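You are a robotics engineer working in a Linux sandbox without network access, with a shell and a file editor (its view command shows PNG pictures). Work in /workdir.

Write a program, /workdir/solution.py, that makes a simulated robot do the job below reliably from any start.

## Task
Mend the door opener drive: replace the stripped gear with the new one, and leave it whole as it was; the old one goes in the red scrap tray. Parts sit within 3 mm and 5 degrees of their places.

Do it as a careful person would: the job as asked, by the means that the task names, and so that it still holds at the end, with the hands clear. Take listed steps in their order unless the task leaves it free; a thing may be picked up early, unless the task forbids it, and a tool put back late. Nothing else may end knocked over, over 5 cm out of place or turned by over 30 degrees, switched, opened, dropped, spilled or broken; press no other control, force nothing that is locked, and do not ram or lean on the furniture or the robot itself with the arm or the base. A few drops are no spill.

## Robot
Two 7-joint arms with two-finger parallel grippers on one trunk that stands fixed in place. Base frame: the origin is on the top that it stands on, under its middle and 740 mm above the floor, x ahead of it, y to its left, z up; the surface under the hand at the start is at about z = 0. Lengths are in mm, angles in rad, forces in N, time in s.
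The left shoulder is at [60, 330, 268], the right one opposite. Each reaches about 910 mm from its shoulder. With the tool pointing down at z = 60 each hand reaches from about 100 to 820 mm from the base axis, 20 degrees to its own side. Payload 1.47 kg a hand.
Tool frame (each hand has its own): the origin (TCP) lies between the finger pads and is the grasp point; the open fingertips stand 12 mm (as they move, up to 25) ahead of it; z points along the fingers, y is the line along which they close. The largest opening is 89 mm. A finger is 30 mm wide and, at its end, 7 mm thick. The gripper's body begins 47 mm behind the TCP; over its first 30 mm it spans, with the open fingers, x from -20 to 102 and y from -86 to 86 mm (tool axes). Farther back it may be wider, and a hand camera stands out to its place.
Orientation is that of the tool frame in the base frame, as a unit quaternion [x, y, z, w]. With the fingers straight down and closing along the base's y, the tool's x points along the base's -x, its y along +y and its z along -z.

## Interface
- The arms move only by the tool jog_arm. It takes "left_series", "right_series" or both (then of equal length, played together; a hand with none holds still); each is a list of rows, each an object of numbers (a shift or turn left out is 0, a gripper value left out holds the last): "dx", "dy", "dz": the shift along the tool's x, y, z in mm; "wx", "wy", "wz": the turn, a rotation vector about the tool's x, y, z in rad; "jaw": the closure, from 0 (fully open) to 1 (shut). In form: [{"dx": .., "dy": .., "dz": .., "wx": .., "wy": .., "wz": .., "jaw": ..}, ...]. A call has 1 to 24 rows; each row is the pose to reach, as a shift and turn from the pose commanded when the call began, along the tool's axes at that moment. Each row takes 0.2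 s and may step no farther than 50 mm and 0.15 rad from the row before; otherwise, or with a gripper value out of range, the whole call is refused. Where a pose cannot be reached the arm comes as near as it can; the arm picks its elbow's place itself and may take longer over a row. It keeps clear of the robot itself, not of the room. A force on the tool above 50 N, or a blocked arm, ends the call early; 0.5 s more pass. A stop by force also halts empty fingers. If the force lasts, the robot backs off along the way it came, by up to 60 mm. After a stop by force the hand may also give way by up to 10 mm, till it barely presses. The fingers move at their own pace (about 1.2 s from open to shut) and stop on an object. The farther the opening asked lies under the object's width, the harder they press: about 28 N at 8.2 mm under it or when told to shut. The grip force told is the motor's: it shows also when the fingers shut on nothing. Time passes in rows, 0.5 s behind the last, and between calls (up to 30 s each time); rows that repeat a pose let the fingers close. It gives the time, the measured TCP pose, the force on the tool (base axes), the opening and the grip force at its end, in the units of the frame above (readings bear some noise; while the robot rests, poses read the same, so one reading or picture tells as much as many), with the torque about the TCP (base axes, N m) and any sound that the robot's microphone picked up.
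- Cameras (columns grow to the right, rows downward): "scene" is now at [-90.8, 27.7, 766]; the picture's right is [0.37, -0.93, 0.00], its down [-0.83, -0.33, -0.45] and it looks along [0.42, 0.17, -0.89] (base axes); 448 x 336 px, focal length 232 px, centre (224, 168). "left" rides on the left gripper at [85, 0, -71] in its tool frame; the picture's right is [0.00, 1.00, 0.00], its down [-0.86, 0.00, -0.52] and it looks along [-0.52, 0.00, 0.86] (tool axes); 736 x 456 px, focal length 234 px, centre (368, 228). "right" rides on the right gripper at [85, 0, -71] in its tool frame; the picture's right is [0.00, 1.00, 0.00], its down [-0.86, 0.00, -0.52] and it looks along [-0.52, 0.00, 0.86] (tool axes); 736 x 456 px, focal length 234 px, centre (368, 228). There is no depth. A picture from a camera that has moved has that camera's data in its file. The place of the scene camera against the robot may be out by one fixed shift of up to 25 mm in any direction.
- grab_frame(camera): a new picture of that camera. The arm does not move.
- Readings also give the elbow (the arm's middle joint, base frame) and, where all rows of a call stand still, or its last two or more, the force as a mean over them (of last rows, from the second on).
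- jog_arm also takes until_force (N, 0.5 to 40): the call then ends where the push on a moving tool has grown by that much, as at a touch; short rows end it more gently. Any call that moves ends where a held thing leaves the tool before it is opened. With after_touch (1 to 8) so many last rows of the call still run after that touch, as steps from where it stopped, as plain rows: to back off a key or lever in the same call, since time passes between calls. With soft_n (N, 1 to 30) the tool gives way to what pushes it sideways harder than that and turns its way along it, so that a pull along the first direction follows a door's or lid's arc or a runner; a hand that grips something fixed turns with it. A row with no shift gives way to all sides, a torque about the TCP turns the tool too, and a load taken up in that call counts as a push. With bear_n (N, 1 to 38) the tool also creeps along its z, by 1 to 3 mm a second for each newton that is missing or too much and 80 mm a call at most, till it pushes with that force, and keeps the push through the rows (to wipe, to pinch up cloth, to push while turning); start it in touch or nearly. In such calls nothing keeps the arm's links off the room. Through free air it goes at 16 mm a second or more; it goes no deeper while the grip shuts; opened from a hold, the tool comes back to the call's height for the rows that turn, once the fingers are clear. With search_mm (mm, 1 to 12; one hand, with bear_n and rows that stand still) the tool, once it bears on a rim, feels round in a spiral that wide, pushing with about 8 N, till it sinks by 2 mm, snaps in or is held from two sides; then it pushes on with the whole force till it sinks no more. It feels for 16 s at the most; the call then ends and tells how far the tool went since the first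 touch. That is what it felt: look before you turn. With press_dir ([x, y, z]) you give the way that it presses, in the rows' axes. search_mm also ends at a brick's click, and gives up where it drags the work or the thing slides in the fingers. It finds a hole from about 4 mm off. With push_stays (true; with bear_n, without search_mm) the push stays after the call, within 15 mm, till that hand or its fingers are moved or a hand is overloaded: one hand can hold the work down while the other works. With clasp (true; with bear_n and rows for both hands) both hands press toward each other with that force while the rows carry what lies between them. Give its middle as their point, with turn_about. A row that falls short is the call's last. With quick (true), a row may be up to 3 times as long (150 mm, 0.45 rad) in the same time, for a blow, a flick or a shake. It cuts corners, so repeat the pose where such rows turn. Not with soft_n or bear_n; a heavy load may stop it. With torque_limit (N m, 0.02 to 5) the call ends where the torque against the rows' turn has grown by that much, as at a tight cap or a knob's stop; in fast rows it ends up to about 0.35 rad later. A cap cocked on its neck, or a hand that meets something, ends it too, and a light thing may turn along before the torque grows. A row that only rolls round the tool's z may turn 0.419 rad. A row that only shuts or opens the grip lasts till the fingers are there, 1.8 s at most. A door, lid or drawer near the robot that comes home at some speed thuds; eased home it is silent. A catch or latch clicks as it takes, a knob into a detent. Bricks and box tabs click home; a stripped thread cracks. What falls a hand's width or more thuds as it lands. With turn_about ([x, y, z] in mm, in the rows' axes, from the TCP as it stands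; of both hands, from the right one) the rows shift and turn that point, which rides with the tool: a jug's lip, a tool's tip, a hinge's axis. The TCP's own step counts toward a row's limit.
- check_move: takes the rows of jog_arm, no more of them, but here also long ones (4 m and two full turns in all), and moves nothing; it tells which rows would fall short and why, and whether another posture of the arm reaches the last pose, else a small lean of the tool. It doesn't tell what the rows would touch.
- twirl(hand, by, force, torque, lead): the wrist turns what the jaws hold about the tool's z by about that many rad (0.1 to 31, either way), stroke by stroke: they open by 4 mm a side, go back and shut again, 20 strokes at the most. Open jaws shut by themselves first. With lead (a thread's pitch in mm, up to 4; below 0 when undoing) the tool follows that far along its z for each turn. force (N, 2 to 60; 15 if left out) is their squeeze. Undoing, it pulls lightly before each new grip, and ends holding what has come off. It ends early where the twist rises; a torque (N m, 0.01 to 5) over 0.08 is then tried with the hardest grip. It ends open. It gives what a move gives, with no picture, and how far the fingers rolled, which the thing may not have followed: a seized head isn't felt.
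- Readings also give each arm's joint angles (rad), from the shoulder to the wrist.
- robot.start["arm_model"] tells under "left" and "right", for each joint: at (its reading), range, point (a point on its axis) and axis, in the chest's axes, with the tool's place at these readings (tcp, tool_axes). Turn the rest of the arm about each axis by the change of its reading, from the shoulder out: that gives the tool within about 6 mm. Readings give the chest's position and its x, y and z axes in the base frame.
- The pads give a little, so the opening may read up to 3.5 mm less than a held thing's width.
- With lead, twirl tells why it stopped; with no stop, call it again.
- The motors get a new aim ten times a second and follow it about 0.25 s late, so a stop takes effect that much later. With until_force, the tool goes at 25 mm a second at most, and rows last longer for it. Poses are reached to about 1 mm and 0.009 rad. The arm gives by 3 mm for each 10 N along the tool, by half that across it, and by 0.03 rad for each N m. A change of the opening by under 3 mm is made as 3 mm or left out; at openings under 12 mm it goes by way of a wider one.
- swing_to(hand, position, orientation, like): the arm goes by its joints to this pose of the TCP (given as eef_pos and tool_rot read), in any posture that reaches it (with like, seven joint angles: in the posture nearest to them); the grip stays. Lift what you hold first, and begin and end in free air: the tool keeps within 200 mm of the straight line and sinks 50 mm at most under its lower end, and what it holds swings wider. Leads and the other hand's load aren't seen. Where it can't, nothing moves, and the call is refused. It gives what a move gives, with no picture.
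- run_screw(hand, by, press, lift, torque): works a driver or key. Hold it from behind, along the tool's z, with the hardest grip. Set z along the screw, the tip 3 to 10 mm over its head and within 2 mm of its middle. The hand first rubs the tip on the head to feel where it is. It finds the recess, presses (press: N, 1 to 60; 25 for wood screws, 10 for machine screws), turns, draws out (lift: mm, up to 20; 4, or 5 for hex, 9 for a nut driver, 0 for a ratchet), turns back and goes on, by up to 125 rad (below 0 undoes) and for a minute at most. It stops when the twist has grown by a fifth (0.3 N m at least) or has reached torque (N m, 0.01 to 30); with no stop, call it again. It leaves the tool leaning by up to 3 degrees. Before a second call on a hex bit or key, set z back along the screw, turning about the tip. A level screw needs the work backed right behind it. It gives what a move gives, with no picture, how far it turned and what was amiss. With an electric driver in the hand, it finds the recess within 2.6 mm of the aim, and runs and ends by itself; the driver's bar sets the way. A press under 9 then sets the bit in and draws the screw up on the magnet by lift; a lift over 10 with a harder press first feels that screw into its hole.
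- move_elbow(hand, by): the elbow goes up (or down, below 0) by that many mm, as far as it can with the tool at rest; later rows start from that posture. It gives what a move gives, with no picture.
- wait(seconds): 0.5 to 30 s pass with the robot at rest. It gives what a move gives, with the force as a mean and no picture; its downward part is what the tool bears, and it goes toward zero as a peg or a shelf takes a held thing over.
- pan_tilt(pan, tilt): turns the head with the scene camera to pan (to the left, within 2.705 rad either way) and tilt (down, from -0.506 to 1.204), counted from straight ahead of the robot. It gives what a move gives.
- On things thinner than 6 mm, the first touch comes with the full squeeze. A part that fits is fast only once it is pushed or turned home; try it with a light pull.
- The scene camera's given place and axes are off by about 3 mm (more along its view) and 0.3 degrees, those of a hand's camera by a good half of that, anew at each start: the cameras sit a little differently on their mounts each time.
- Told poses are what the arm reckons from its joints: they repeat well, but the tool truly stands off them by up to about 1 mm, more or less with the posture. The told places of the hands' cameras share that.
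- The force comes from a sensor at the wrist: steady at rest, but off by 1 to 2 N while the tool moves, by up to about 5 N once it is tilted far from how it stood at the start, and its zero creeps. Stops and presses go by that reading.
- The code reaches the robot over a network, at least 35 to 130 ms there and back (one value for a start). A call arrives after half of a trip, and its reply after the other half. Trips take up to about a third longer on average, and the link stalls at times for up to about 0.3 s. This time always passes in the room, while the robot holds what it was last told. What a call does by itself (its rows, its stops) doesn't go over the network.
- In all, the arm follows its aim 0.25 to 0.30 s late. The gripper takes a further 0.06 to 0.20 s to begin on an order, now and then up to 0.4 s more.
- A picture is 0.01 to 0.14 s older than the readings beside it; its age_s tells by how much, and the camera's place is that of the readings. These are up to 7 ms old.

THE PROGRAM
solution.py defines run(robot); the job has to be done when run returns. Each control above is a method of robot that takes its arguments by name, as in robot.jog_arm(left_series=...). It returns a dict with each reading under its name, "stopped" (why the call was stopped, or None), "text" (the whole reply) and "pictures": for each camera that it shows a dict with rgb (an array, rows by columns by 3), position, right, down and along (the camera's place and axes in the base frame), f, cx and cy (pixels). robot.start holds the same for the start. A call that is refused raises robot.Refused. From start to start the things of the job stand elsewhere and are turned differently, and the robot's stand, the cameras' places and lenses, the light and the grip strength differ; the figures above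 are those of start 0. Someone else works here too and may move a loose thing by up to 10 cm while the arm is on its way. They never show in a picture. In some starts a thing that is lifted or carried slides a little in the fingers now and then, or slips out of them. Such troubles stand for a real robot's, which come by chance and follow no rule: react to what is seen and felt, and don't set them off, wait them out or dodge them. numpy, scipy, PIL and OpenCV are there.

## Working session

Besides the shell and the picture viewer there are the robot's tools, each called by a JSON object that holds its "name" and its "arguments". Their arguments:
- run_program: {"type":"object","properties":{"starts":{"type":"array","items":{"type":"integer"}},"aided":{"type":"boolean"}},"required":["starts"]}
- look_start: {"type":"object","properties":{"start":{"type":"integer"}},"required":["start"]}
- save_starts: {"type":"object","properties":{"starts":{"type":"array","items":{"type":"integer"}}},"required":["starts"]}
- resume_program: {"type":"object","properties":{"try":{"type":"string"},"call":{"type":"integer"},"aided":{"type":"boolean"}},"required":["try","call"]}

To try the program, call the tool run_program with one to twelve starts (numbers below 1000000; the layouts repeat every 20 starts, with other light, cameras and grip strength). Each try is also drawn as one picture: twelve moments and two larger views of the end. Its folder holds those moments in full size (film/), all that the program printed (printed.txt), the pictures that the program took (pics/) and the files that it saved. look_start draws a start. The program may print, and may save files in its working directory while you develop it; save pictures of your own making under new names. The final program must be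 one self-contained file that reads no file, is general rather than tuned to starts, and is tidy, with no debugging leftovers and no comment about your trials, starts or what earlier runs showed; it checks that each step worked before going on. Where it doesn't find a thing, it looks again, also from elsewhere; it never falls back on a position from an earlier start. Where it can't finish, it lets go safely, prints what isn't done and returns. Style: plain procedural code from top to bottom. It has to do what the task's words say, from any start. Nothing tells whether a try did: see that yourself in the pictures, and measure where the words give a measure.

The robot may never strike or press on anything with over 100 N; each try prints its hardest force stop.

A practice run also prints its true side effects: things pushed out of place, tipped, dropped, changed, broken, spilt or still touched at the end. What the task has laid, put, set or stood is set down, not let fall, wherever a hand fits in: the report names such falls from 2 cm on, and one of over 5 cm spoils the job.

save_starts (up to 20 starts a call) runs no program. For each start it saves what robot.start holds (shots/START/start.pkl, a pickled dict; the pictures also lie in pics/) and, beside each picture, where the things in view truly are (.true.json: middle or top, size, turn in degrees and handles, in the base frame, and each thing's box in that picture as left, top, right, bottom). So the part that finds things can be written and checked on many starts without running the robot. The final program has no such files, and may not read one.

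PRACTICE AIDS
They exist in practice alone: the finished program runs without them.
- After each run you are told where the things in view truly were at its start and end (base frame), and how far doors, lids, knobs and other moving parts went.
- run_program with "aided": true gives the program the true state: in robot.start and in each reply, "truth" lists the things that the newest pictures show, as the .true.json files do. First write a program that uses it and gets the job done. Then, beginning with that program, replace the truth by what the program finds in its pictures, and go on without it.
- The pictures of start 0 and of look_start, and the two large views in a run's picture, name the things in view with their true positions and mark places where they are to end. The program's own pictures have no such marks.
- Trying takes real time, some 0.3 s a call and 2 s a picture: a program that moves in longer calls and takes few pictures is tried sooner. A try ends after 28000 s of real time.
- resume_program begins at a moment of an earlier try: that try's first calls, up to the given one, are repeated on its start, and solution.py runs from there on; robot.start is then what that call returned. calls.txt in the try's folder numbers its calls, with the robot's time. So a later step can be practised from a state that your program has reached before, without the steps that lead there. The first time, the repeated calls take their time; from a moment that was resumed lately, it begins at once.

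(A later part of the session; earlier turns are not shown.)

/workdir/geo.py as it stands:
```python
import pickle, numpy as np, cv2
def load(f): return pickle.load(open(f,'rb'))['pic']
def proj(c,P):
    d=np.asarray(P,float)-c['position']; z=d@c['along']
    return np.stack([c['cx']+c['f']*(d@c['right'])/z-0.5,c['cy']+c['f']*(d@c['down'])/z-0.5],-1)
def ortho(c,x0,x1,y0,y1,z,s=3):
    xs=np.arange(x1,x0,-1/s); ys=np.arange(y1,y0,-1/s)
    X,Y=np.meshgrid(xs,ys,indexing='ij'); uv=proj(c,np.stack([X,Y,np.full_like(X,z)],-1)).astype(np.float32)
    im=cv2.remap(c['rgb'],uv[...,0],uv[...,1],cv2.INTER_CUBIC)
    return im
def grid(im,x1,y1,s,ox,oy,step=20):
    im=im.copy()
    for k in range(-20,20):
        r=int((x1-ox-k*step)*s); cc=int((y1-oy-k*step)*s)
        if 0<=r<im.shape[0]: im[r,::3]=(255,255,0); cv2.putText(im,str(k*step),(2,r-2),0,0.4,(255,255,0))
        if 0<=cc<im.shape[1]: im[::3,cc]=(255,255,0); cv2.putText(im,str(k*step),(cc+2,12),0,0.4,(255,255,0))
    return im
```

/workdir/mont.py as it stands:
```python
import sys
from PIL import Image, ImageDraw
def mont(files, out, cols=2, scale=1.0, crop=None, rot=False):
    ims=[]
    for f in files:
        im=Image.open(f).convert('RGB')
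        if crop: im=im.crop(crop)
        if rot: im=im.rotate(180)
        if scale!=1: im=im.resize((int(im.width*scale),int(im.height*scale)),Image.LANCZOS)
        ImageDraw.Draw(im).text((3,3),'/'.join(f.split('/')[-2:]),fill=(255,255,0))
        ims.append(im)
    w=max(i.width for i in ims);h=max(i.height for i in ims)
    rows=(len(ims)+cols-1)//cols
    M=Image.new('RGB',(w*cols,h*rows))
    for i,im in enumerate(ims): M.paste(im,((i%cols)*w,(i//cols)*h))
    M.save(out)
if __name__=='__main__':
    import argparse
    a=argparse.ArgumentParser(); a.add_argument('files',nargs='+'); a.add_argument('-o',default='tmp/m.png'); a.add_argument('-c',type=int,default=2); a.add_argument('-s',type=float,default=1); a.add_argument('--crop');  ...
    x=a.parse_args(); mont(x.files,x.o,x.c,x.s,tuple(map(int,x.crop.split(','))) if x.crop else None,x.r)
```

```bash
cd /workdir
head -c 900 runs/010_start8/calls.txt; grep -il "short" runs/*/printed.txt
cat > tmp/col.py <<'E'
import sys; sys.path.insert(0,'.')
import glob,pickle,numpy as np,cv2
from geo import proj
np.set_printoptions(suppress=True,precision=2,linewidth=220)
def tr(d):
    t=d['truth']; t=t.get('things',t) if isinstance(t,dict) else t
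    return {x['name']:x for x in t}
for r in sorted(glob.glob('runs/011*')):
    d=pickle.load(open(r+'/d0.pkl','rb')); c=d['pic']; T=tr(d); s=np.array(T['red shaft cap']['centre'])*[1,1,0]
    L=np.log(cv2.GaussianBlur(c['rgb'].astype(np.float32),(0,0),0.8)+6)
    g=L[...,1]-(L[...,0]+L[...,2])/2; m=(g>0.1)&(g<0.32); mat=np.median(L[m],0)
    out=[r[-2:],np.exp(mat).astype(int)-6]
    for n,o in dict(cap=(0,0,104),pin=(0,12,89),br=(9,60,75),pl=(-45,20,4),pl2=(85,20,4),og=(-30,0,34)).items():
        u,v=proj(c,s+o).round().astype(int); l=L[v,u]-mat
        out+= [n,np.array([l[0]-l[1],l[2]-l[1],l.mean()])]
    print(*out)
E
python3 tmp/col.py; python3 mont.py runs/011_start{21,22,24,25,26,29,33,35,37}/d0.png -o tmp/m.png -c 3 -s 0.8
```

```text
1 4.0 s jog_arm
2 7.2 s jog_arm
3 7.3 s grab_frame
4 9.1 s jog_arm
5 9.2 s grab_frame
6 10.2 s jog_arm
7 10.3 s grab_frame
8 12.4 s jog_arm
9 12.4 s grab_frame
10 13.4 s jog_arm
11 14.6 s jog_arm
12 16.0 s jog_arm
13 16.1 s grab_frame
14 17.3 s jog_arm
15 17.3 s grab_frame
16 19.6 s jog_arm
17 19.6 s grab_frame
18 21.4 s jog_arm
19 21.5 s grab_frame
20 22.7 s jog_arm
21 23.9 s jog_arm
22 25.5 s jog_arm
23 25.6 s grab_frame
24 27.2 s jog_arm
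25 27.3 s grab_frame
26 29.7 s jog_arm
27 29.8 s grab_frame
28 31.6 s jog_arm
29 31.6 s grab_frame
30 33.0 s jog_arm
31 34.3 s jog_arm
32 35.8 s jog_arm
33 35.9 s grab_frame
34 37.7 s jog_arm
35 37.8 s grab_frame
36 40.2 s jog_arm
37 40.2 s grab_frame
38 42.0 s jog_arm
39 42.1 s grab_frame
40 43.7 s jog_arm
41 44.9 s jog_arm
42 46.3 s jog_arm
43 46.5 s grab_frame
44 48.5 s jog_arm
45 48.6 s grab_frame
46 50.4 s jog_arm
47 50.5 s grab_frame
48 52.0 s jruns/008_start0/printed.txt
21 [114 122  91] cap [ 1.44  0.05 -0.36] pin [-0.58  1.09 -1.39] br [ 0.18  0.14 -1.24] pl [0.06 0.24 0.81] pl2 [0.12 0.14 0.1 ] og [ 0.35 -0.1   0.06]
22 [84 99 77] cap [ 1.29  0.06 -0.04] pin [-0.31  1.03 -0.87] br [ 0.2   0.12 -0.92] pl [0.14 0.21 0.97] pl2 [0.13 0.15 0.37] og [ 0.33 -0.07  0.32]
24 [ 83 103  89] cap [ 1.42  0.04 -0.1 ] pin [-0.52  1.13 -1.1 ] br [ 0.14  0.19 -1.13] pl [0.19 0.15 0.95] pl2 [0.15 0.14 0.24] og [ 0.36 -0.09  0.19]
25 [ 76 107  95] cap [ 1.37  0.08 -0.07] pin [ 2.37  0.68 -1.32] br [ 0.13  0.23 -1.19] pl [0.22 0.11 0.94] pl2 [0.14 0.14 0.31] og [ 0.38 -0.09  0.22]
26 [ 87 105  92] cap [ 1.44  0.1  -0.33] pin [-0.48  1.12 -1.22] br [ 0.16  0.19 -1.08] pl [0.18 0.11 0.81] pl2 [0.14 0.14 0.18] og [ 0.35 -0.08  0.1 ]
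29 [ 83 102  86] cap [ 1.31  0.04 -0.07] pin [-0.43  1.09 -0.99] br [ 0.18  0.16 -0.99] pl [0.16 0.19 0.93] pl2 [0.13 0.13 0.29] og [ 0.34 -0.06  0.23]
31 [ 94 121 110] cap [ 1.4   0.06 -0.19] pin [ 0.    1.17 -1.16] br [ 0.14  0.22 -1.13] pl [0.2  0.12 0.79] pl2 [0.12 0.12 0.22] og [ 0.34 -0.09  0.12]
33 [80 96 85] cap [1.27 0.09 0.02] pin [-0.13  1.21 -0.98] br [ 0.16  0.21 -1.01] pl [0.19 0.12 0.94] pl2 [0.13 0.16 0.42] og [ 0.33 -0.06  0.29]
35 [ 92 116 102] cap [ 1.49  0.03 -0.39] pin [-0.63  1.13 -1.15] br [ 0.17  0.21 -1.19] pl [0.18 0.12 0.85] pl2 [0.13 0.13 0.15] og [ 0.36 -0.08  0.09]
37 [119 127 103] cap [ 1.29  0.05 -0.19] pin [-0.7   1.27 -1.76] br [ 0.17  0.2  -1.  ] pl [0.06 0.14 0.74] pl2 [0.14 0.14 0.19] og [ 0.34 -0.09  0.14]
38 [ 89 107  89] cap [ 1.35  0.06 -0.16] pin [ 0.68  1.02 -0.79] br [ 0.15  0.17 -1.07] pl [0.16 0.17 0.9 ] pl2 [0.12 0.14 0.23] og [ 0.33 -0.08  0.22]
39 [74 93 76] cap [ 1.37  0.06 -0.15] pin [-0.48  1.04 -0.91] br [ 0.16  0.16 -1.02] pl [0.18 0.22 0.91] pl2 [0.15 0.15 0.28] og [ 0.34 -0.07  0.23]
```

View /workdir/tmp/m.png

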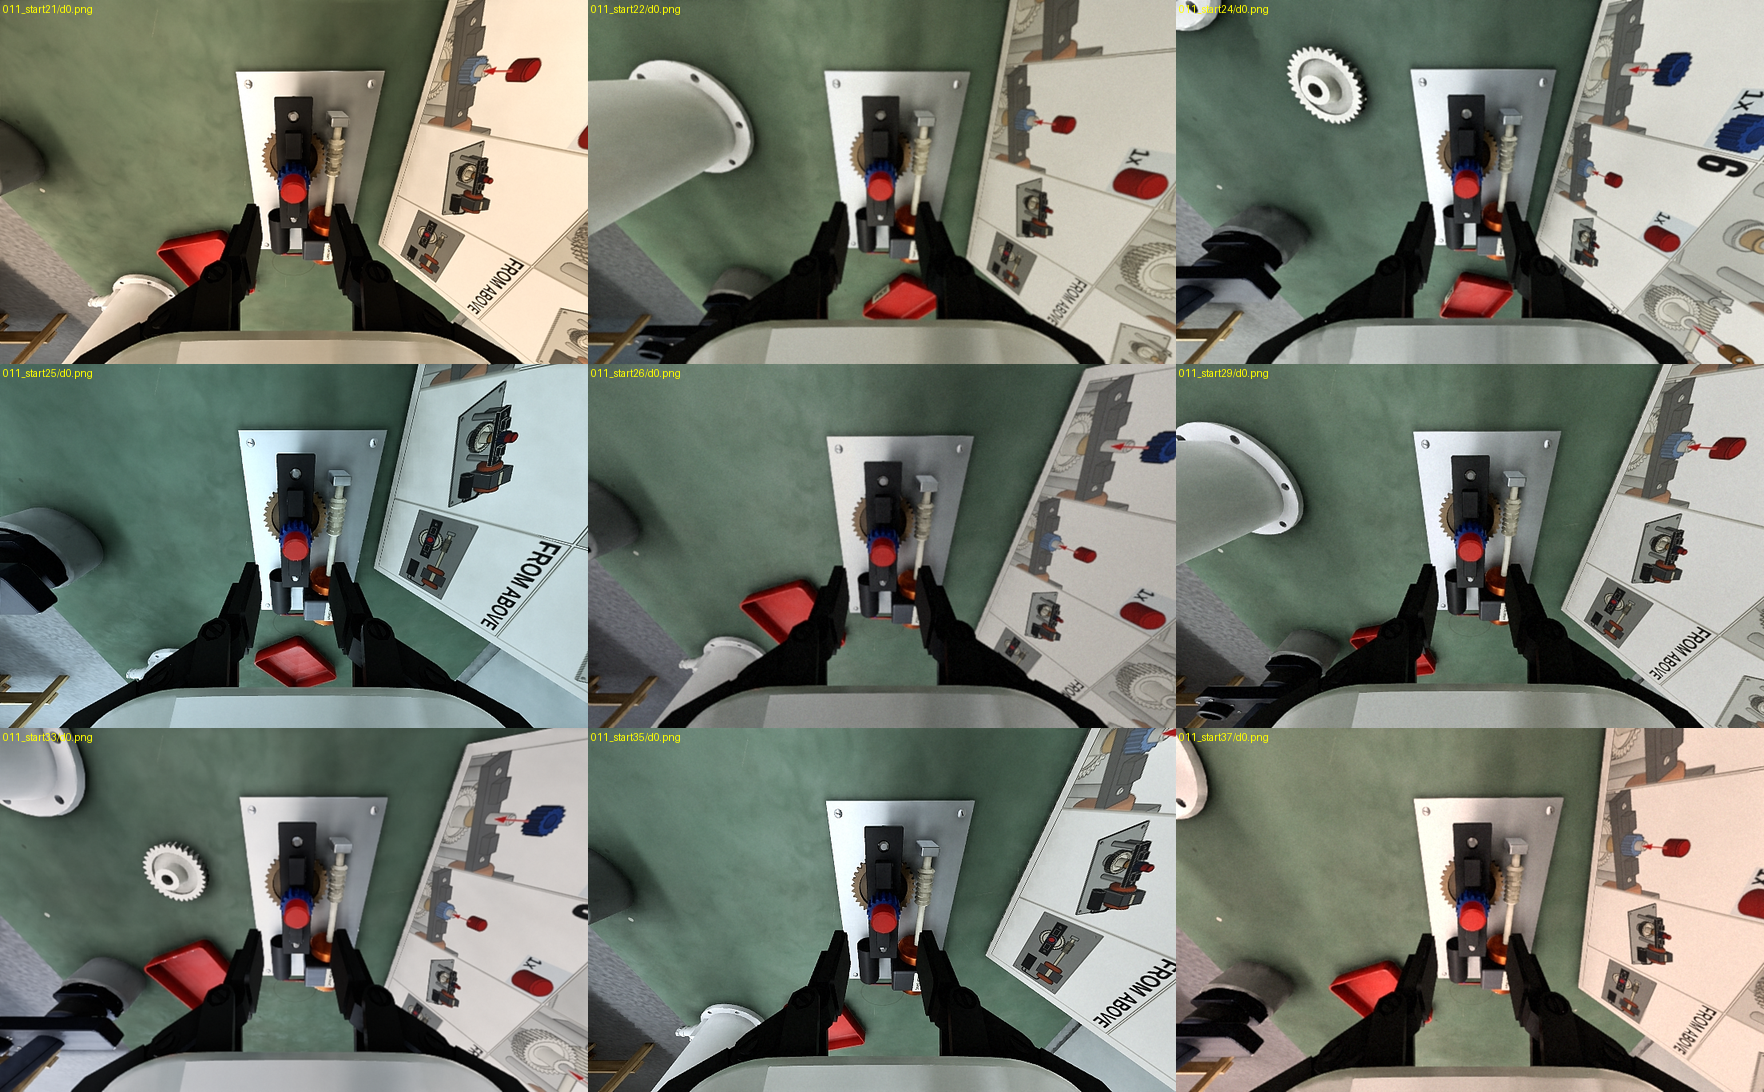

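```bash
cd /workdir; mkdir -p src; cat > src/a_head.py <<'E'
"""Replace the stripped gear of the door opener drive.

Cap, pinion, bridge and collar come off the shaft and wait on the mat, the stripped
gear goes into the scrap tray, and the stack is built up again on the new gear.
Lengths are in mm, forces in N, angles in degrees. A place is (x, y, z of the foot, yaw).
"""
from types import SimpleNamespace

import cv2
import numpy as np
from scipy.optimize import minimize
from scipy.spatial.transform import Rotation


class Unfinished(Exception):
    """The job can't be taken any further."""


# ---------------------------------------------------------------- the things

def cylinder(radius, bottom, top):
    turns = np.linspace(0, 2 * np.pi, 32, endpoint=False)
    return np.array([[radius * np.cos(a), radius * np.sin(a), z] for a in turns for z in (bottom, top)])


def box(x0, x1, y0, y1, bottom, top):
    return np.array([[x, y, z] for x in (x0, x1) for y in (y0, y1) for z in (bottom, top)], float)


def thing(colour, shape, half, height, **more):
    return SimpleNamespace(colour=colour, shape=shape, half=np.array(half), height=height, **more)


# shape: convex pieces that show in the thing's colour; half: half its length and breadth;
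# seat: height of its foot on the shaft; width, grip: the jaws' opening on it and the
# fingertips' height over its foot.
GEAR = [cylinder(34, 0, 12.3), cylinder(13, 0, 30)]
BRIDGE = [box(-68, 68, -15, 15, 0, 10), box(22, 43, -8, 8, 0, 20), box(-43, -22, -8, 8, 0, 20)]
TRAY = np.vstack([cylinder(10, 0, 25) + [x, y, 0] for x in (-70, 70) for y in (-50, 50)])
THINGS = {
    'cap': thing('red', [cylinder(10.5, 0, 15)], (11, 11), 15, seat=89, width=21, grip=1.5),
    'pinion': thing('blue', [cylinder(14.3, 0, 14)], (15, 15), 14, seat=75, width=29.5, grip=1.5),
    'bridge': thing('black', BRIDGE, (68, 15), 20, seat=65, width=30, grip=1.5),
    'collar': thing('yellow', [cylinder(11.5, 11.5, 12)], (12, 12), 12, seat=52, width=23, grip=1.5),
    'stripped gear': thing('brown', GEAR, (36, 36), 30, seat=22, width=26, grip=17),
    'new gear': thing('white', GEAR, (36, 36), 30, seat=22, width=26, grip=17),
    'tray': thing('red', [TRAY], (80, 60), 25),
    'drive': thing('not mat', [box(-87, 193, -60, 100, 0, 4), box(88, 165, 12, 85, 0, 62)], (140, 80), 104),
}
E
cat > src/b_see.py <<'E'


# ---------------------------------------------------------------- pictures

def turn(yaw):
    return Rotation.from_euler('z', yaw, degrees=True).as_matrix()


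def project(view, points):
    """Pixel columns and rows of points in the base frame."""
    offset = np.asarray(points, float) - view.position
    depth = np.maximum(offset @ view.along, 1.0)
    return np.stack([view.cx - 0.5 + view.f * (offset @ view.right) / depth,
                     view.cy - 0.5 + view.f * (offset @ view.down) / depth], -1)


def on_level(view, pixels, z):
    """Where the rays through these pixels meet the level z."""
    slope = (np.asarray(pixels, float) + 0.5 - [view.cx, view.cy]) / view.f
    rays = view.along + slope[..., :1] * view.right + slope[..., 1:] * view.down
    return view.position + rays * (z - view.position[2]) / np.minimum(rays[..., 2:], -1e-3)


def colour_masks(rgb):
    """Sort the pixels by their colour against the mat's, which takes out the light's cast."""
    logs = np.log(cv2.GaussianBlur(rgb.astype(np.float32), (0, 0), 0.7) + 6)
    green = np.clip(logs[..., 1] - (logs[..., 0] + logs[..., 2]) / 2, -0.02, 0.26)
    _, greener = cv2.threshold(((green + 0.02) * 900).astype(np.uint8), 0, 1, cv2.THRESH_OTSU)
    r, g, b = np.moveaxis(logs - np.median(logs[greener > 0], axis=0), -1, 0)
    red, blue, light = r - g, b - g, (r + g + b) / 3
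    pale, warm = (red + blue) / 2, red - blue
    mat = (pale < 0.085) & (pale > -0.12) & (abs(warm) < 0.2) & (light > -2.0) & (light < 0.6)
    grey = ~mat & (abs(warm) < 0.25) & (pale < 0.45)
    return {'mat': mat, 'not mat': ~mat,
            'red': (red > 0.7) & (blue > -0.22),
            'blue': (blue > 0.5) & (warm < -0.45),
            'yellow': (blue < -0.3) & (red > 0.15) & (red < 0.8) & (light > -0.7),
            'brown': (warm > 0.25) & (red > 0.2) & (red < 0.75) & (blue < 0.1),
            'white': grey & (light > -0.3),
            'black': grey & (light <= -0.3)}


def own_hand(view, width):
    """Mask of the pixels that the fingers and the gripper's body hide."""
    rows, columns = view.rgb.shape[:2]
    mask = np.zeros((rows, columns), np.uint8)
    mask[int(view.cy + 0.71 * view.f):] = 1
    inner, top = (0.0047 + 1e-5 * width) * width, 0.06 + 1e-5 * width ** 2
    wedge = np.array([[inner - 0.025, top], [inner + 0.09, top], [inner + 0.3, 0.33], [inner + 0.55, 0.48],
                      [inner + 1.1, 0.9], [inner + 0.04, 0.9], [inner + 0.03, 0.5], [0.84 * inner - 0.02, 0.27]])
    for side in (-1, 1):
        cv2.fillPoly(mask, [np.int32(wedge * [side, 1] * view.f + [view.cx, view.cy])], 1)
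    return mask > 0


def read_picture(picture, width):
    view = SimpleNamespace(**picture)
    for key in ('position', 'right', 'down', 'along'):
        setattr(view, key, np.array(picture[key], float))
    view.hidden = own_hand(view, width)
    view.masks = colour_masks(view.rgb)
    return view


def outline(view, shape, place, corner=(0, 0), size=None, zoom=1):
    """Silhouette of a shape at a place, in a window of the picture."""
    mask = np.zeros(size or view.hidden.shape, np.uint8)
    axes = turn(place[3])
    for piece in shape:
        pixels = (project(view, piece @ axes.T + place[:3]) - corner + 0.5) * zoom - 0.5
        cv2.fillConvexPoly(mask, cv2.convexHull(np.int32(np.clip(pixels, -9000, 9000) * 16)), 1, cv2.LINE_8, 4)
    return mask


def blobs(view, colour):
    """Outer contours of the patches of one colour."""
    mask = (view.masks[colour] & ~view.hidden).astype(np.uint8)
    mask = cv2.morphologyEx(mask, cv2.MORPH_OPEN, np.ones((2, 2), np.uint8), anchor=(0, 0)) if False else mask
    return cv2.findContours(mask, cv2.RETR_EXTERNAL, cv2.CHAIN_APPROX_NONE)[0]


def match(view, colour, shape, place, free):
    """Shift the free numbers of a place till the silhouette covers the colour best.

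    Gives the place and how well it fits, from 0 to 1.
    """
    place = np.array(place, float)
    pixels = project(view, np.vstack(shape) @ turn(place[3]).T + place[:3])
    extent = np.ptp(pixels, axis=0).max()
    limit = np.array(view.hidden.shape[::-1])
    low = np.clip(pixels.min(0) - 8 - 0.25 * extent, 0, limit).astype(int)
    high = np.clip(pixels.max(0) + 8 + 0.25 * extent, 0, limit).astype(int)
    if (high - low).min() < 8:
        return place, 0.0
    window = np.s_[low[1]:high[1], low[0]:high[0]]
    zoom = int(np.clip(400 // (high - low).max(), 1, 4))
    found = (view.masks[colour][window] & ~view.hidden[window]).astype(np.uint8)
    contours, nesting = cv2.findContours(found, cv2.RETR_CCOMP, cv2.CHAIN_APPROX_SIMPLE)
    holes = [c for i, c in enumerate(contours) if nesting[0, i, 3] >= 0 and cv2.contourArea(c) < 0.3 * extent ** 2]
    cv2.drawContours(found, holes, -1, 1, cv2.FILLED)
    gain = np.where(view.hidden[window], 0, 2.0 * found - 1).astype(np.float32)
    gain = cv2.resize(gain, None, fx=zoom, fy=zoom, interpolation=cv2.INTER_LINEAR)

    def covered(values):
        place[free] = values
        return outline(view, shape, place, low, gain.shape, zoom)

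    if free:
        start = place[free].copy()
        for size in (4.0, 1.0):
            simplex = start + np.vstack([np.zeros(len(free)), size * np.eye(len(free))])
            start = minimize(lambda values: -float(gain[covered(values) > 0].sum()), start, method='Nelder-Mead',
                             options={'initial_simplex': simplex, 'xatol': 0.1, 'fatol': 1e9}).x
        place[free] = start
    inside = covered(place[free])
    margin = cv2.distanceTransform(1 - inside, cv2.DIST_L2, 3) < zoom * (2 + 0.12 * extent)
    inside = inside > 0
    whole = cv2.contourArea(cv2.convexHull(np.float32(pixels))) * zoom ** 2
    hit, missed = (gain[inside] > 0).sum(), (gain[inside] < 0).sum()
    spilt = (gain[margin & ~inside] > 0).sum()
    return place, hit / max(hit + missed + spilt, 0.5 * whole, 1)


def candidates(view, name, z):
    """All places with their foot on the level z where the thing seems to stand, with their fit."""
    item = THINGS[name]
    middle = z + item.shape[0][:, 2].mean()
    oblong = item.half[0] != item.half[1]
    found = []
    for contour in blobs(view, item.colour):
        if len(contour) < 12:
            continue
        ground = on_level(view, contour[:, 0], middle)[:, :2].astype(np.float32)
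        centre, sides, angle = cv2.minAreaRect(ground)
        if not (item.half[0] < max(sides) < 3.2 * item.half[0] + item.height and min(sides) > 0.8 * item.half[1]):
            continue
        yaw = angle + (90 if sides[1] > sides[0] else 0)
        found.append(match(view, item.colour, item.shape, [*centre, z, yaw], [0, 1, 3] if oblong else [0, 1]))
    return sorted(found, key=lambda entry: -entry[1])
E
cat > tv.py <<'E'
import glob,pickle,sys,time
exec(open('src/a_head.py').read()+open('src/b_see.py').read())
np.set_printoptions(suppress=True,precision=1,linewidth=220)
TN={'cap':'red shaft cap','pinion':'blue limit pinion','bridge':'bearing bridge','collar':'bronze thrust collar','stripped gear':'stripped gear','new gear':'new gear','tray':'red scrap tray'}
def ld(f):
    d=pickle.load(open(f,'rb')); t=d['truth']; t=t.get('things',t) if isinstance(t,dict) else t
    h=d.get('hand','left')
    return read_picture(d['pic'],d['last'][h+'_grip_width']),{x['name']:x for x in (t or [])},d['last']
def tp(T,n):
    x=T.get(TN[n]); return None if x is None else np.array([*x['centre'][:2],x['foot_top_z'][0],x['yaw']])
def paint(v):
    im=np.zeros_like(v.rgb)+np.uint8([255,0,255])
    for k,c in dict(mat=(0,110,0),white=(255,255,255),black=(40,40,40),brown=(150,90,30),yellow=(255,230,0),red=(255,0,0),blue=(0,60,255)).items(): im[v.masks[k]]=c
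    cs=cv2.findContours(v.hidden.astype(np.uint8),cv2.RETR_EXTERNAL,cv2.CHAIN_APPROX_SIMPLE)[0]
    cv2.drawContours(im,cs,-1,(0,255,255),1); return im
if __name__=='__main__':
    ims=[paint(ld(f)[0]) for f in sys.argv[1:]]
    while len(ims)%3: ims.append(ims[0]*0)
    M=np.vstack([np.hstack(ims[i:i+3]) for i in range(0,len(ims),3)])
    cv2.imwrite('tmp/m.png',cv2.resize(M[:,:,::-1],None,fx=0.8,fy=0.8,interpolation=cv2.INTER_AREA))
E
python3 tv.py runs/011_start{21/o1,25/o2,37/o1,29/d0,26/n1,22/t0}.pkl runs/010_start16/{p0_c,p2_d,p2_f,p4_d,p3_g,p4_f}.pkl
```

```text
(no output)
```

View /workdir/tmp/m.png

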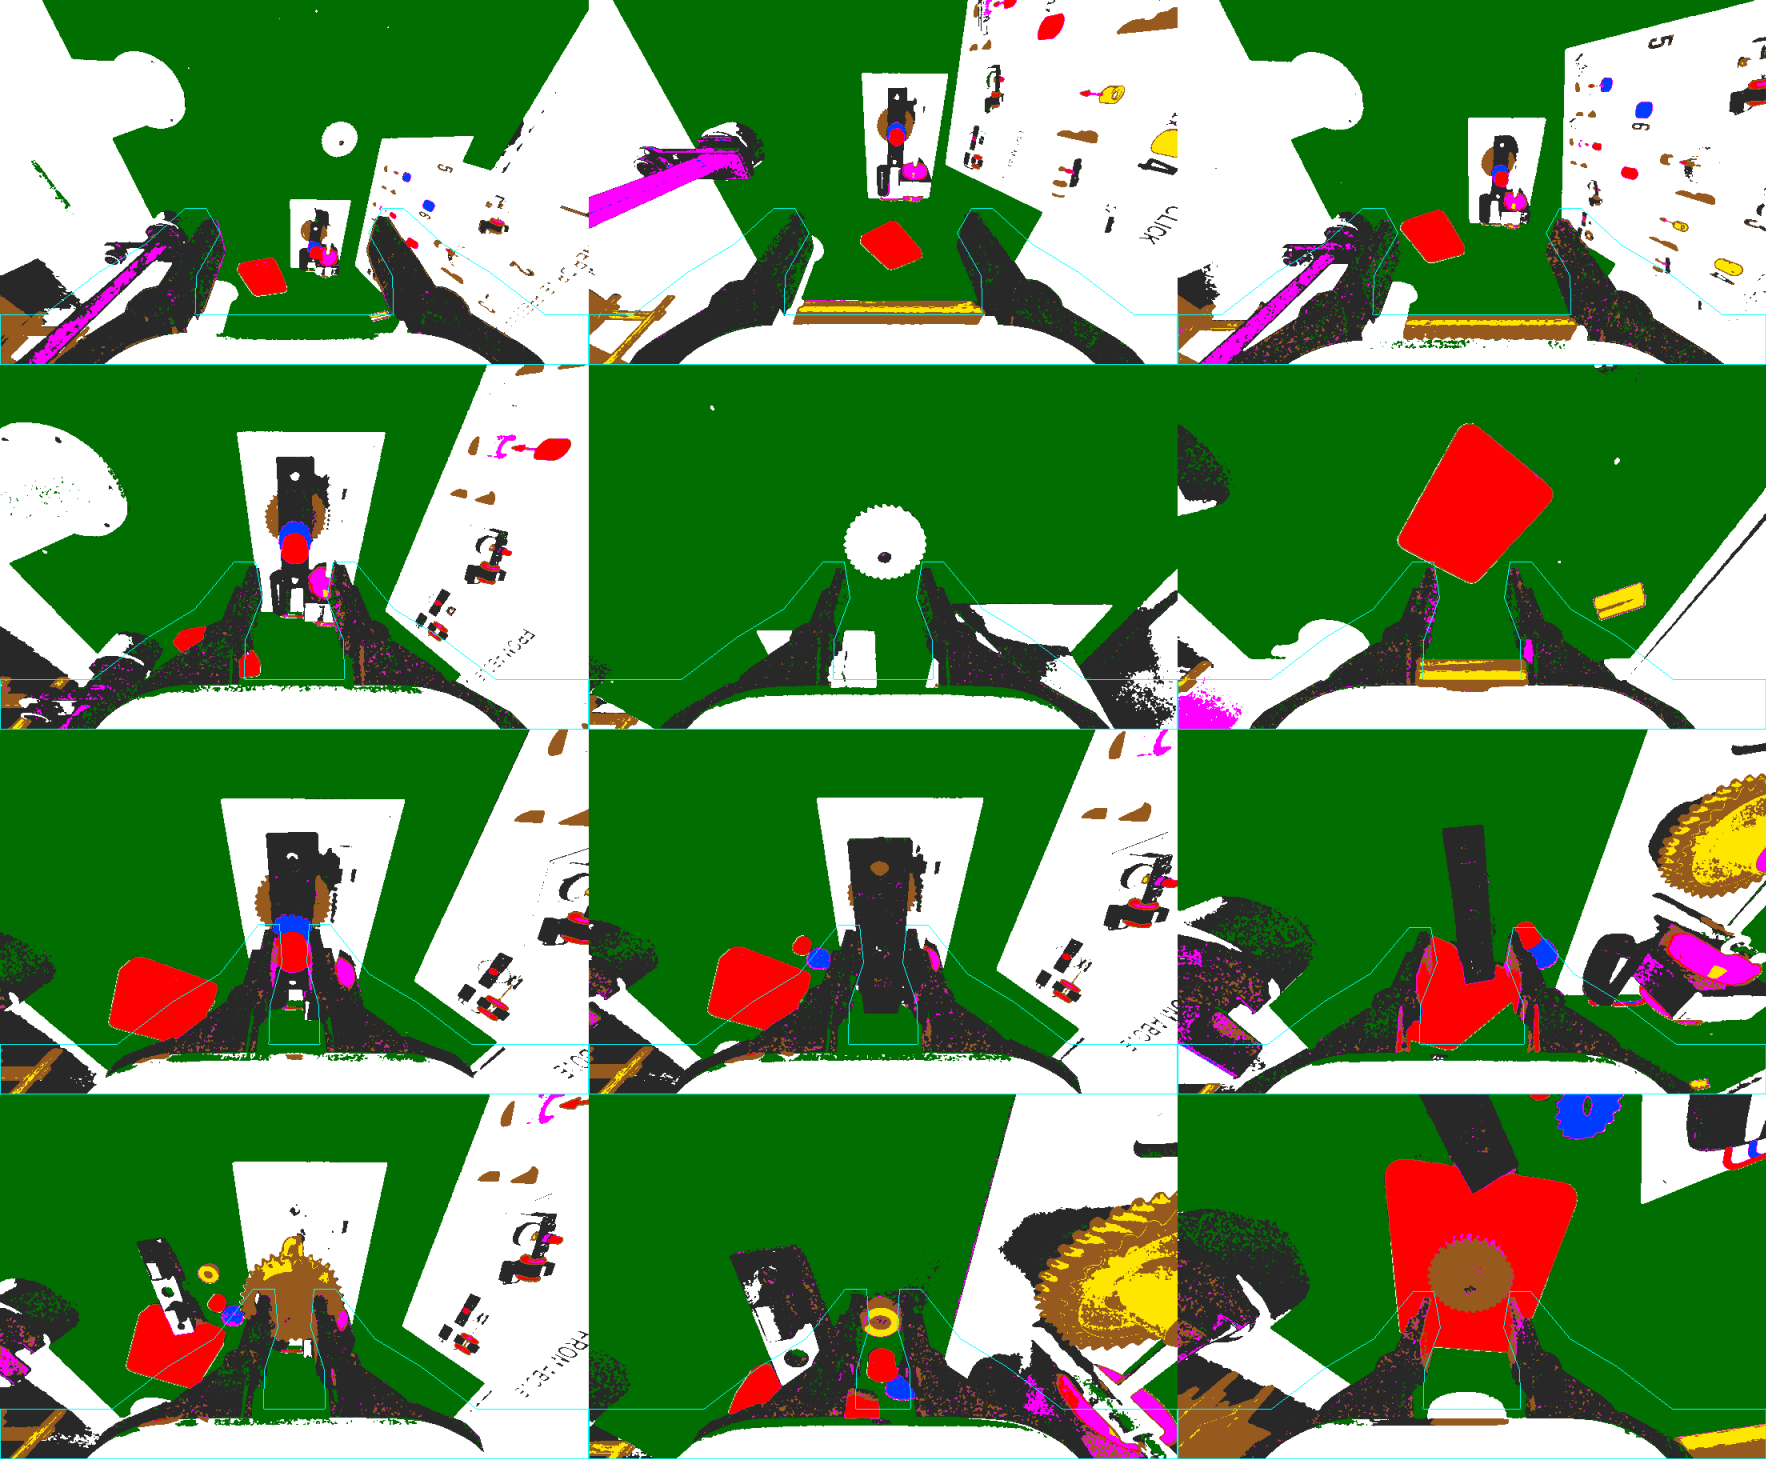

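```bash
cd /workdir
cat > tmp/t1.py <<'E'
import sys; sys.path.insert(0,'.')
from tv import *
np.set_printoptions(precision=2)
def rel(v):
    logs=np.log(cv2.GaussianBlur(v.rgb.astype(np.float32),(0,0),0.7)+6); l=logs-np.median(logs[v.masks['mat']],0)
    return np.dstack([l[...,0]-l[...,1],l[...,2]-l[...,1],l.mean(2)])
for f in sorted(glob.glob('runs/010_start1[36]/p3_[adefg].pkl'))+sorted(glob.glob('runs/005*/[pq]3_*.pkl')):
    v,T,last=ld(f); p=tp(T,'collar')
    if p is None: continue
    q,s=match(v,'yellow',THINGS['collar'].shape,p,[0,1]); R=rel(v)
    a=np.linspace(0,6.28,24); top=project(v,q[:3]+np.c_[9*np.cos(a),9*np.sin(a),12+0*a]).round().astype(int); side=project(v,q[:3]+[[0,11.5,5]]).round().astype(int)
    t=R[top[:,1],top[:,0]]
    print(f[5:],q-p,round(s,2),'top',np.percentile(t,15,0),np.percentile(t,85,0),'side',R[side[0,1],side[0,0]])
for f in ['runs/011_start21/o0.pkl','runs/011_start26/n1.pkl','runs/010_start13/p0_f.pkl','runs/010_start13/p0_g.pkl','runs/010_start13/p1_g.pkl']:
    v,T,last=ld(f); R=rel(v); d=(R[...,2]<-1.25)&~v.masks['red']&~v.masks['blue']; d=cv2.morphologyEx(d.astype(np.uint8),cv2.MORPH_OPEN,np.ones((3,3)))
    out=[]
    for r in (250,256,262,270,285,300,320,340,360,380,395):
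        x=np.flatnonzero(d[r,368:]); out.append((round((r-228)/v.f,2),round(x[0]/v.f,2),round(x[np.r_[np.diff(x)>3,True]][0]/v.f,2)) if len(x) else None)
    print(last['left_grip_width'],[tuple(map(float,o)) for o in out if o])
E
python3 tmp/t1.py
```

```text
010_start13/p3_a.pkl [0.48 3.03 0.   0.  ] 0.56 top [ 0.43 -1.08 -0.74] [ 0.61 -0.38  0.3 ] side [ 1.17 -0.86 -1.68]
010_start13/p3_d.pkl [1.58 2.87 0.   0.  ] 0.91 top [ 0.46 -1.12 -0.57] [ 0.65 -0.81  0.32] side [ 0.67 -1.24 -1.56]
010_start13/p3_e.pkl [1.19 2.98 0.   0.  ] 0.94 top [ 0.48 -1.01 -0.29] [ 0.63 -0.77  0.33] side [ 0.46 -1.23 -1.47]
010_start13/p3_f.pkl [1.15 3.3  0.   0.  ] 0.91 top [ 0.41 -0.9   0.07] [ 0.58 -0.73  0.51] side [ 0.45 -0.43 -1.9 ]
010_start13/p3_g.pkl [0. 0. 0. 0.] 0.0 top [ 0.12 -0.16 -2.13] [ 0.45  0.09 -1.92] side [ 0.25  0.03 -2.15]
010_start16/p3_a.pkl [-2.84  0.74  0.    0.  ] 0.58 top [ 0.38 -0.9  -0.89] [ 0.58 -0.32  0.44] side [ 0.96 -1.19 -1.67]
010_start16/p3_d.pkl [-1.69 -0.58  0.    0.  ] 0.55 top [ 0.52 -0.93 -1.29] [ 0.66 -0.78  0.03] side [ 0.57 -1.07 -1.42]
010_start16/p3_e.pkl [-0.98 -0.17  0.    0.  ] 0.61 top [ 0.45 -0.94 -0.55] [ 0.61 -0.73  0.29] side [ 0.44 -1.28 -1.46]
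010_start16/p3_f.pkl [-1.05  1.49  0.    0.  ] 0.89 top [ 0.32 -0.78  0.33] [ 0.43 -0.58  0.59] side [ 0.48 -0.57 -2.13]
010_start16/p3_g.pkl [-0.89 -0.19  0.    0.  ] 0.62 top [ 0.44 -0.99 -0.41] [ 0.61 -0.74  0.41] side [ 0.58 -0.56 -2.18]
005_start0/p3_d.pkl [17.36  3.35  0.    0.  ] 0.11 top [ 0.19 -0.9  -2.23] [ 0.58  0.12 -0.24] side [ 0.19  0.12 -0.25]
005_start0/q3_a.pkl [ 1.31 -1.73  0.    0.  ] 0.85 top [ 0.33 -0.8   0.23] [ 0.46 -0.56  0.57] side [ 0.51 -0.66 -1.98]
005_start0/q3_b.pkl [ 3.44 -3.18  0.    0.  ] 0.46 top [ 0.49 -0.87 -0.72] [ 0.57 -0.65  0.02] side [ 0.6  -1.18 -1.33]
005_start0/q3_c.pkl [ 32.5 -34.    0.    0. ] 0.0 top [ 0.09 -0.   -2.69] [ 0.22  0.14 -2.21] side [ 0.21  0.2  -2.39]
88.8 [(0.24, 0.42, 0.54), (0.31, 0.4, 0.59), (0.39, 0.4, 0.65), (0.48, 0.11, 0.12), (0.56, 0.04, 0.06), (0.65, 0.18, 0.2), (0.71, 0.53, 0.96)]
45.2 [(0.12, 0.2, 0.26), (0.15, 0.21, 0.27), (0.18, 0.21, 0.28), (0.24, 0.23, 0.33), (0.31, 0.22, 0.36), (0.39, 0.2, 0.21), (0.48, 0.24, 0.49), (0.56, 0.25, 0.27), (0.65, 0.3, 0.73), (0.71, 0.3, 0.8)]
39.3 [(0.09, 0.18, 0.24), (0.12, 0.17, 0.24), (0.15, 0.18, 0.25), (0.18, 0.2, 0.27), (0.24, 0.21, 0.33), (0.31, 0.23, 0.35), (0.39, 0.23, 0.43), (0.48, 0.05, 0.07), (0.56, 0.13, 0.15), (0.65, 0.0, 0.11), (0.71, 0.11, 0.15)]
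20.7 [(0.09, 0.02, 0.18), (0.12, 0.06, 0.2), (0.15, 0.1, 0.21), (0.18, 0.1, 0.21), (0.24, 0.09, 0.23), (0.31, 0.12, 0.25), (0.39, 0.12, 0.32), (0.48, 0.11, 0.14), (0.56, 0.21, 0.49), (0.65, 0.18, 0.21), (0.71, 0.19, 0.22)]
29.7 [(0.09, 0.09, 0.22), (0.12, 0.09, 0.23), (0.15, 0.1, 0.23), (0.18, 0.14, 0.24), (0.24, 0.15, 0.27), (0.31, 0.17, 0.3), (0.39, 0.17, 0.37), (0.48, 0.16, 0.18), (0.56, 0.27, 0.55), (0.65, 0.23, 0.66), (0.71, 0.23, 0.82)]
```

```bash
cd /workdir; python3 - <<'E'
import re
s=open('src/b_see.py').read()
s=s.replace("""    inner, top = (0.0047 + 1e-5 * width) * width, 0.06 + 1e-5 * width ** 2
    wedge = np.array([[inner - 0.025, top], [inner + 0.09, top], [inner + 0.3, 0.33], [inner + 0.55, 0.48],
                      [inner + 1.1, 0.9], [inner + 0.04, 0.9], [inner + 0.03, 0.5], [0.84 * inner - 0.02, 0.27]])
""","""    inner, top = (0.0042 + 8e-6 * width) * width, 0.055 + 1e-5 * width ** 2
    wedge = np.array([[inner - 0.02, top], [inner + 0.1, top], [inner + 0.27, 0.39], [inner + 0.48, 0.54],
                      [inner + 0.78, 0.72], [inner + 0.04, 0.72], [0.85 * inner, 0.3]])
""")
s=s.replace("""'yellow': (blue < -0.3) & (red > 0.15) & (red < 0.8) & (light > -0.7),""","""'bronze': (blue < -0.2) & (red > 0.2) & (red < 1.3),""")
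s=s.replace("grey & (light <= -0.3)","grey & (light < 0.1)")
s=s.replace("""    mask = cv2.morphologyEx(mask, cv2.MORPH_OPEN, np.ones((2, 2), np.uint8), anchor=(0, 0)) if False else mask\n""","")
open('src/b_see.py','w').write(s)
s=open('src/a_head.py').read()
s=s.replace("thing('yellow', [cylinder(11.5, 11.5, 12)]","thing('bronze', [cylinder(11.5, 0, 12)]")
open('src/a_head.py','w').write(s)
s=open('tv.py').read().replace('yellow=','bronze=');open('tv.py','w').write(s)
E
cat > tmp/t2.py <<'E'
import sys; sys.path.insert(0,'.')
from tv import *
names=['cap','pinion','bridge','collar','stripped gear']
for r in ('010_start13','010_start16'):
  for i,n in enumerate(names):
    o=[]
    for k in 'acdegf':
        try: v,T,last=ld(f'runs/{r}/p{i}_{k}.pkl')
        except FileNotFoundError: continue
        p=tp(T,n)
        if p is None: continue
        q,s=match(v,THINGS[n].colour,THINGS[n].shape,p+[2,-2,0,1],[0,1,3] if n=='bridge' else [0,1])
        o.append(f"{k}{(q-p)[[0,1,3] if n=='bridge' else [0,1]]}{s:.2f}")
    print(r[-2:],n,*o)
for r in sorted(glob.glob('runs/011*')):
    o=[]
    v,T,last=ld(r+'/d0.pkl'); p=tp(T,'cap'); t=time.time()
    q,s=match(v,'red',THINGS['cap'].shape,p+[2,-2,0,0],[0,1]); o.append(f"cap{(q-p)[:2]}{s:.2f}")
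    p[2]=0; q,s=match(v,'not mat',THINGS['drive'].shape,p+[2,-2,0,2],[0,1,3]); o.append(f"drive{(q-p)[[0,1,3]]}{s:.2f}")
    for f,n in (('n0','new gear'),('n1','new gear'),('t0','tray')):
        try: v,T,last=ld(f'{r}/{f}.pkl')
        except FileNotFoundError: continue
        p=tp(T,n); c=candidates(v,n,0); q,s=c[0]; d=q-p; d[3]=(d[3]+90)%180-90
        o.append(f"{f}{d[[0,1,3] if n=='tray' else [0,1]]}{s:.2f}/{c[1][1] if len(c)>1 else 0:.2f}")
    print(r[-2:],*o,round(time.time()-t,1))
E
python3 tmp/t2.py
```

```text
13 cap a[0.8 3.3]0.96 c[1.3 4.2]0.98 d[1.8 3.8]0.95 e[2.  3.1]0.95 g[1.2 4.4]0.96 f[1.1 3.1]0.96
13 pinion a[1.4 3.2]0.92 c[1.7 4.4]0.80 d[1.2 3.6]0.93 e[1.8 2.5]0.92 g[1.3 3.3]0.92 f[0.7 3.2]0.94
13 bridge a[ 0.9  2.9 -0.8]0.71 c[ 0.3  3.4 -1.2]0.81 d[ 1.2  3.6 -0.3]0.90 e[ 0.9  2.2 -0.1]0.94 g[ 0.3  1.9 -0.5]0.98 f[ 0.1  2.9 -0.3]0.97
13 collar a[ 1.8 12.4]0.65 c[ 0.3 14.1]0.73 d[1.5 2.4]0.95 e[1.2 2.3]0.95 g[ 2. -2.]0.00 f[1.3 2.5]0.94
13 stripped gear a[2.3 3.5]0.95 c[1.3 2.5]0.80 d[1.8 3.6]0.88 e[1.4 2. ]0.92 g[ 0.5 -1.6]0.86 f[ 1.5 -0.2]0.92
16 cap a[-1.5  1. ]0.96 c[-1.5  1.2]0.95 d[-1.8  1.9]0.95 e[-1.9  2. ]0.89 g[-2.1  1.2]0.93 f[-1.9  1.3]0.95
16 pinion a[-1.1  1.1]0.89 c[-0.8  1.8]0.84 d[-1.  -0.1]0.93 e[-0.8  0.6]0.93 g[-1.8  0.7]0.93 f[-0.8  1.2]0.93
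16 bridge a[-1.2  1.  -0.7]0.69 c[-1.8  1.5 -0.9]0.73 d[-1.1  1.   0.2]0.87 e[-1.  -0.5 -0.3]0.94 g[-1.6 -0.8  0.2]0.96 f[-1.6 -1.1 -0.3]0.85
16 collar a[ 6.3 11.9]0.60 c[-0.7 14.2]0.82 d[-1.9 -1.1]0.95 e[-1.4 -1. ]0.95 g[-1.4 -1.3]0.89 f[-1.   0.1]0.93
16 stripped gear a[-1.1  0.9]0.95 c[-1.7 -0.2]0.81 d[-1.3  0.9]0.87 e[-2.5  0.9]0.92 g[-4.9 -1.9]0.88 f[-2.1 -1.1]0.92
21 cap[ 0.7 -1.9]0.90 drive[-2.  -2.8 -0.1]0.96 n0[ 2.  -1.3]0.89/0.77 n1[ 1.  -2.5]0.89/0.74 t0[2.2 0.4 0.5]0.99/0.00 0.2
22 cap[-0.2 -1.2]0.95 drive[-3.4 -3.3 -0.4]0.91 n0[ 0.  -0.7]0.88/0.00 n1[ 1.3 -2.3]0.89/0.79 t0[ 0.1 -0.8 -0.7]0.99/0.00 0.2
24 cap[-0.2 -0.7]0.95 drive[-0.3 -3.4 -0. ]0.83 t0[ 0.7 -0.9 -0.1]0.98/0.00 0.1
25 cap[0.4 3.1]0.94 drive[-3.4  1.5 -0.3]0.86 n0[1.4 4.3]0.89/0.00 n1[1.2 3.6]0.89/0.28 t0[0.5 4.  0.1]0.99/0.00 0.2
26 cap[ 0.5 -1.3]0.94 drive[-4.  -3.5  0. ]0.95 n0[ 1.1 -0.5]0.89/0.69 n1[ 1.4 -1.5]0.90/0.75 t0[ 1.1 -1.5  0.1]0.99/0.00 0.2
29 cap[ 1.2 -0.4]0.96 drive[-2.  -2.4 -0.2]0.95 n0[ 2.  -0.2]0.90/0.00 n1[ 1.9 -1.3]0.90/0.72 t0[ 1.5 -0.4  0.1]0.99/0.00 0.2
31 cap[-1.5 -0.1]0.91 drive[-4.8 -0.2 -0.4]0.95 n0[-0.9  2.2]0.86/0.00 n1[-0.1 -0.1]0.86/0.74 t0[-1.6  2.  -0. ]0.98/0.00 0.2
33 cap[ 1.7 -0. ]0.93 drive[-0.1 -1.4 -0.1]0.96 t0[2.  0.7 0.4]0.99/0.00 0.1
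35 cap[ 0.8 -1.1]0.94 drive[-2.7 -2.5 -0. ]0.95 n0[ 1.7 -0.4]0.91/0.35 n1[ 1.8 -1.7]0.90/0.69 t0[ 0.9  0.5 -0.1]0.99/0.00 0.2
37 cap[ 1.9 -3.7]0.90 drive[-0.2 -3.5 -0.2]0.97 n0[ 2.7 -1.8]0.86/0.00 n1[ 3.  -2.8]0.85/0.62 t0[ 2.2 -1.3  0.9]0.98/0.00 0.2
38 cap[0.3 1.1]0.96 drive[-5.3 -1.3 -0.4]0.88 n0[1.1 1.2]0.91/0.87 n1[0.8 0.3]0.91/0.09 t0[0.4 1.5 0.4]0.99/0.00 0.2
39 cap[ 0.4 -2.2]0.91 drive[-2.7 -2.  -0.1]0.95 t0[1.1 0.1 0.2]0.98/0.00 0.1
```

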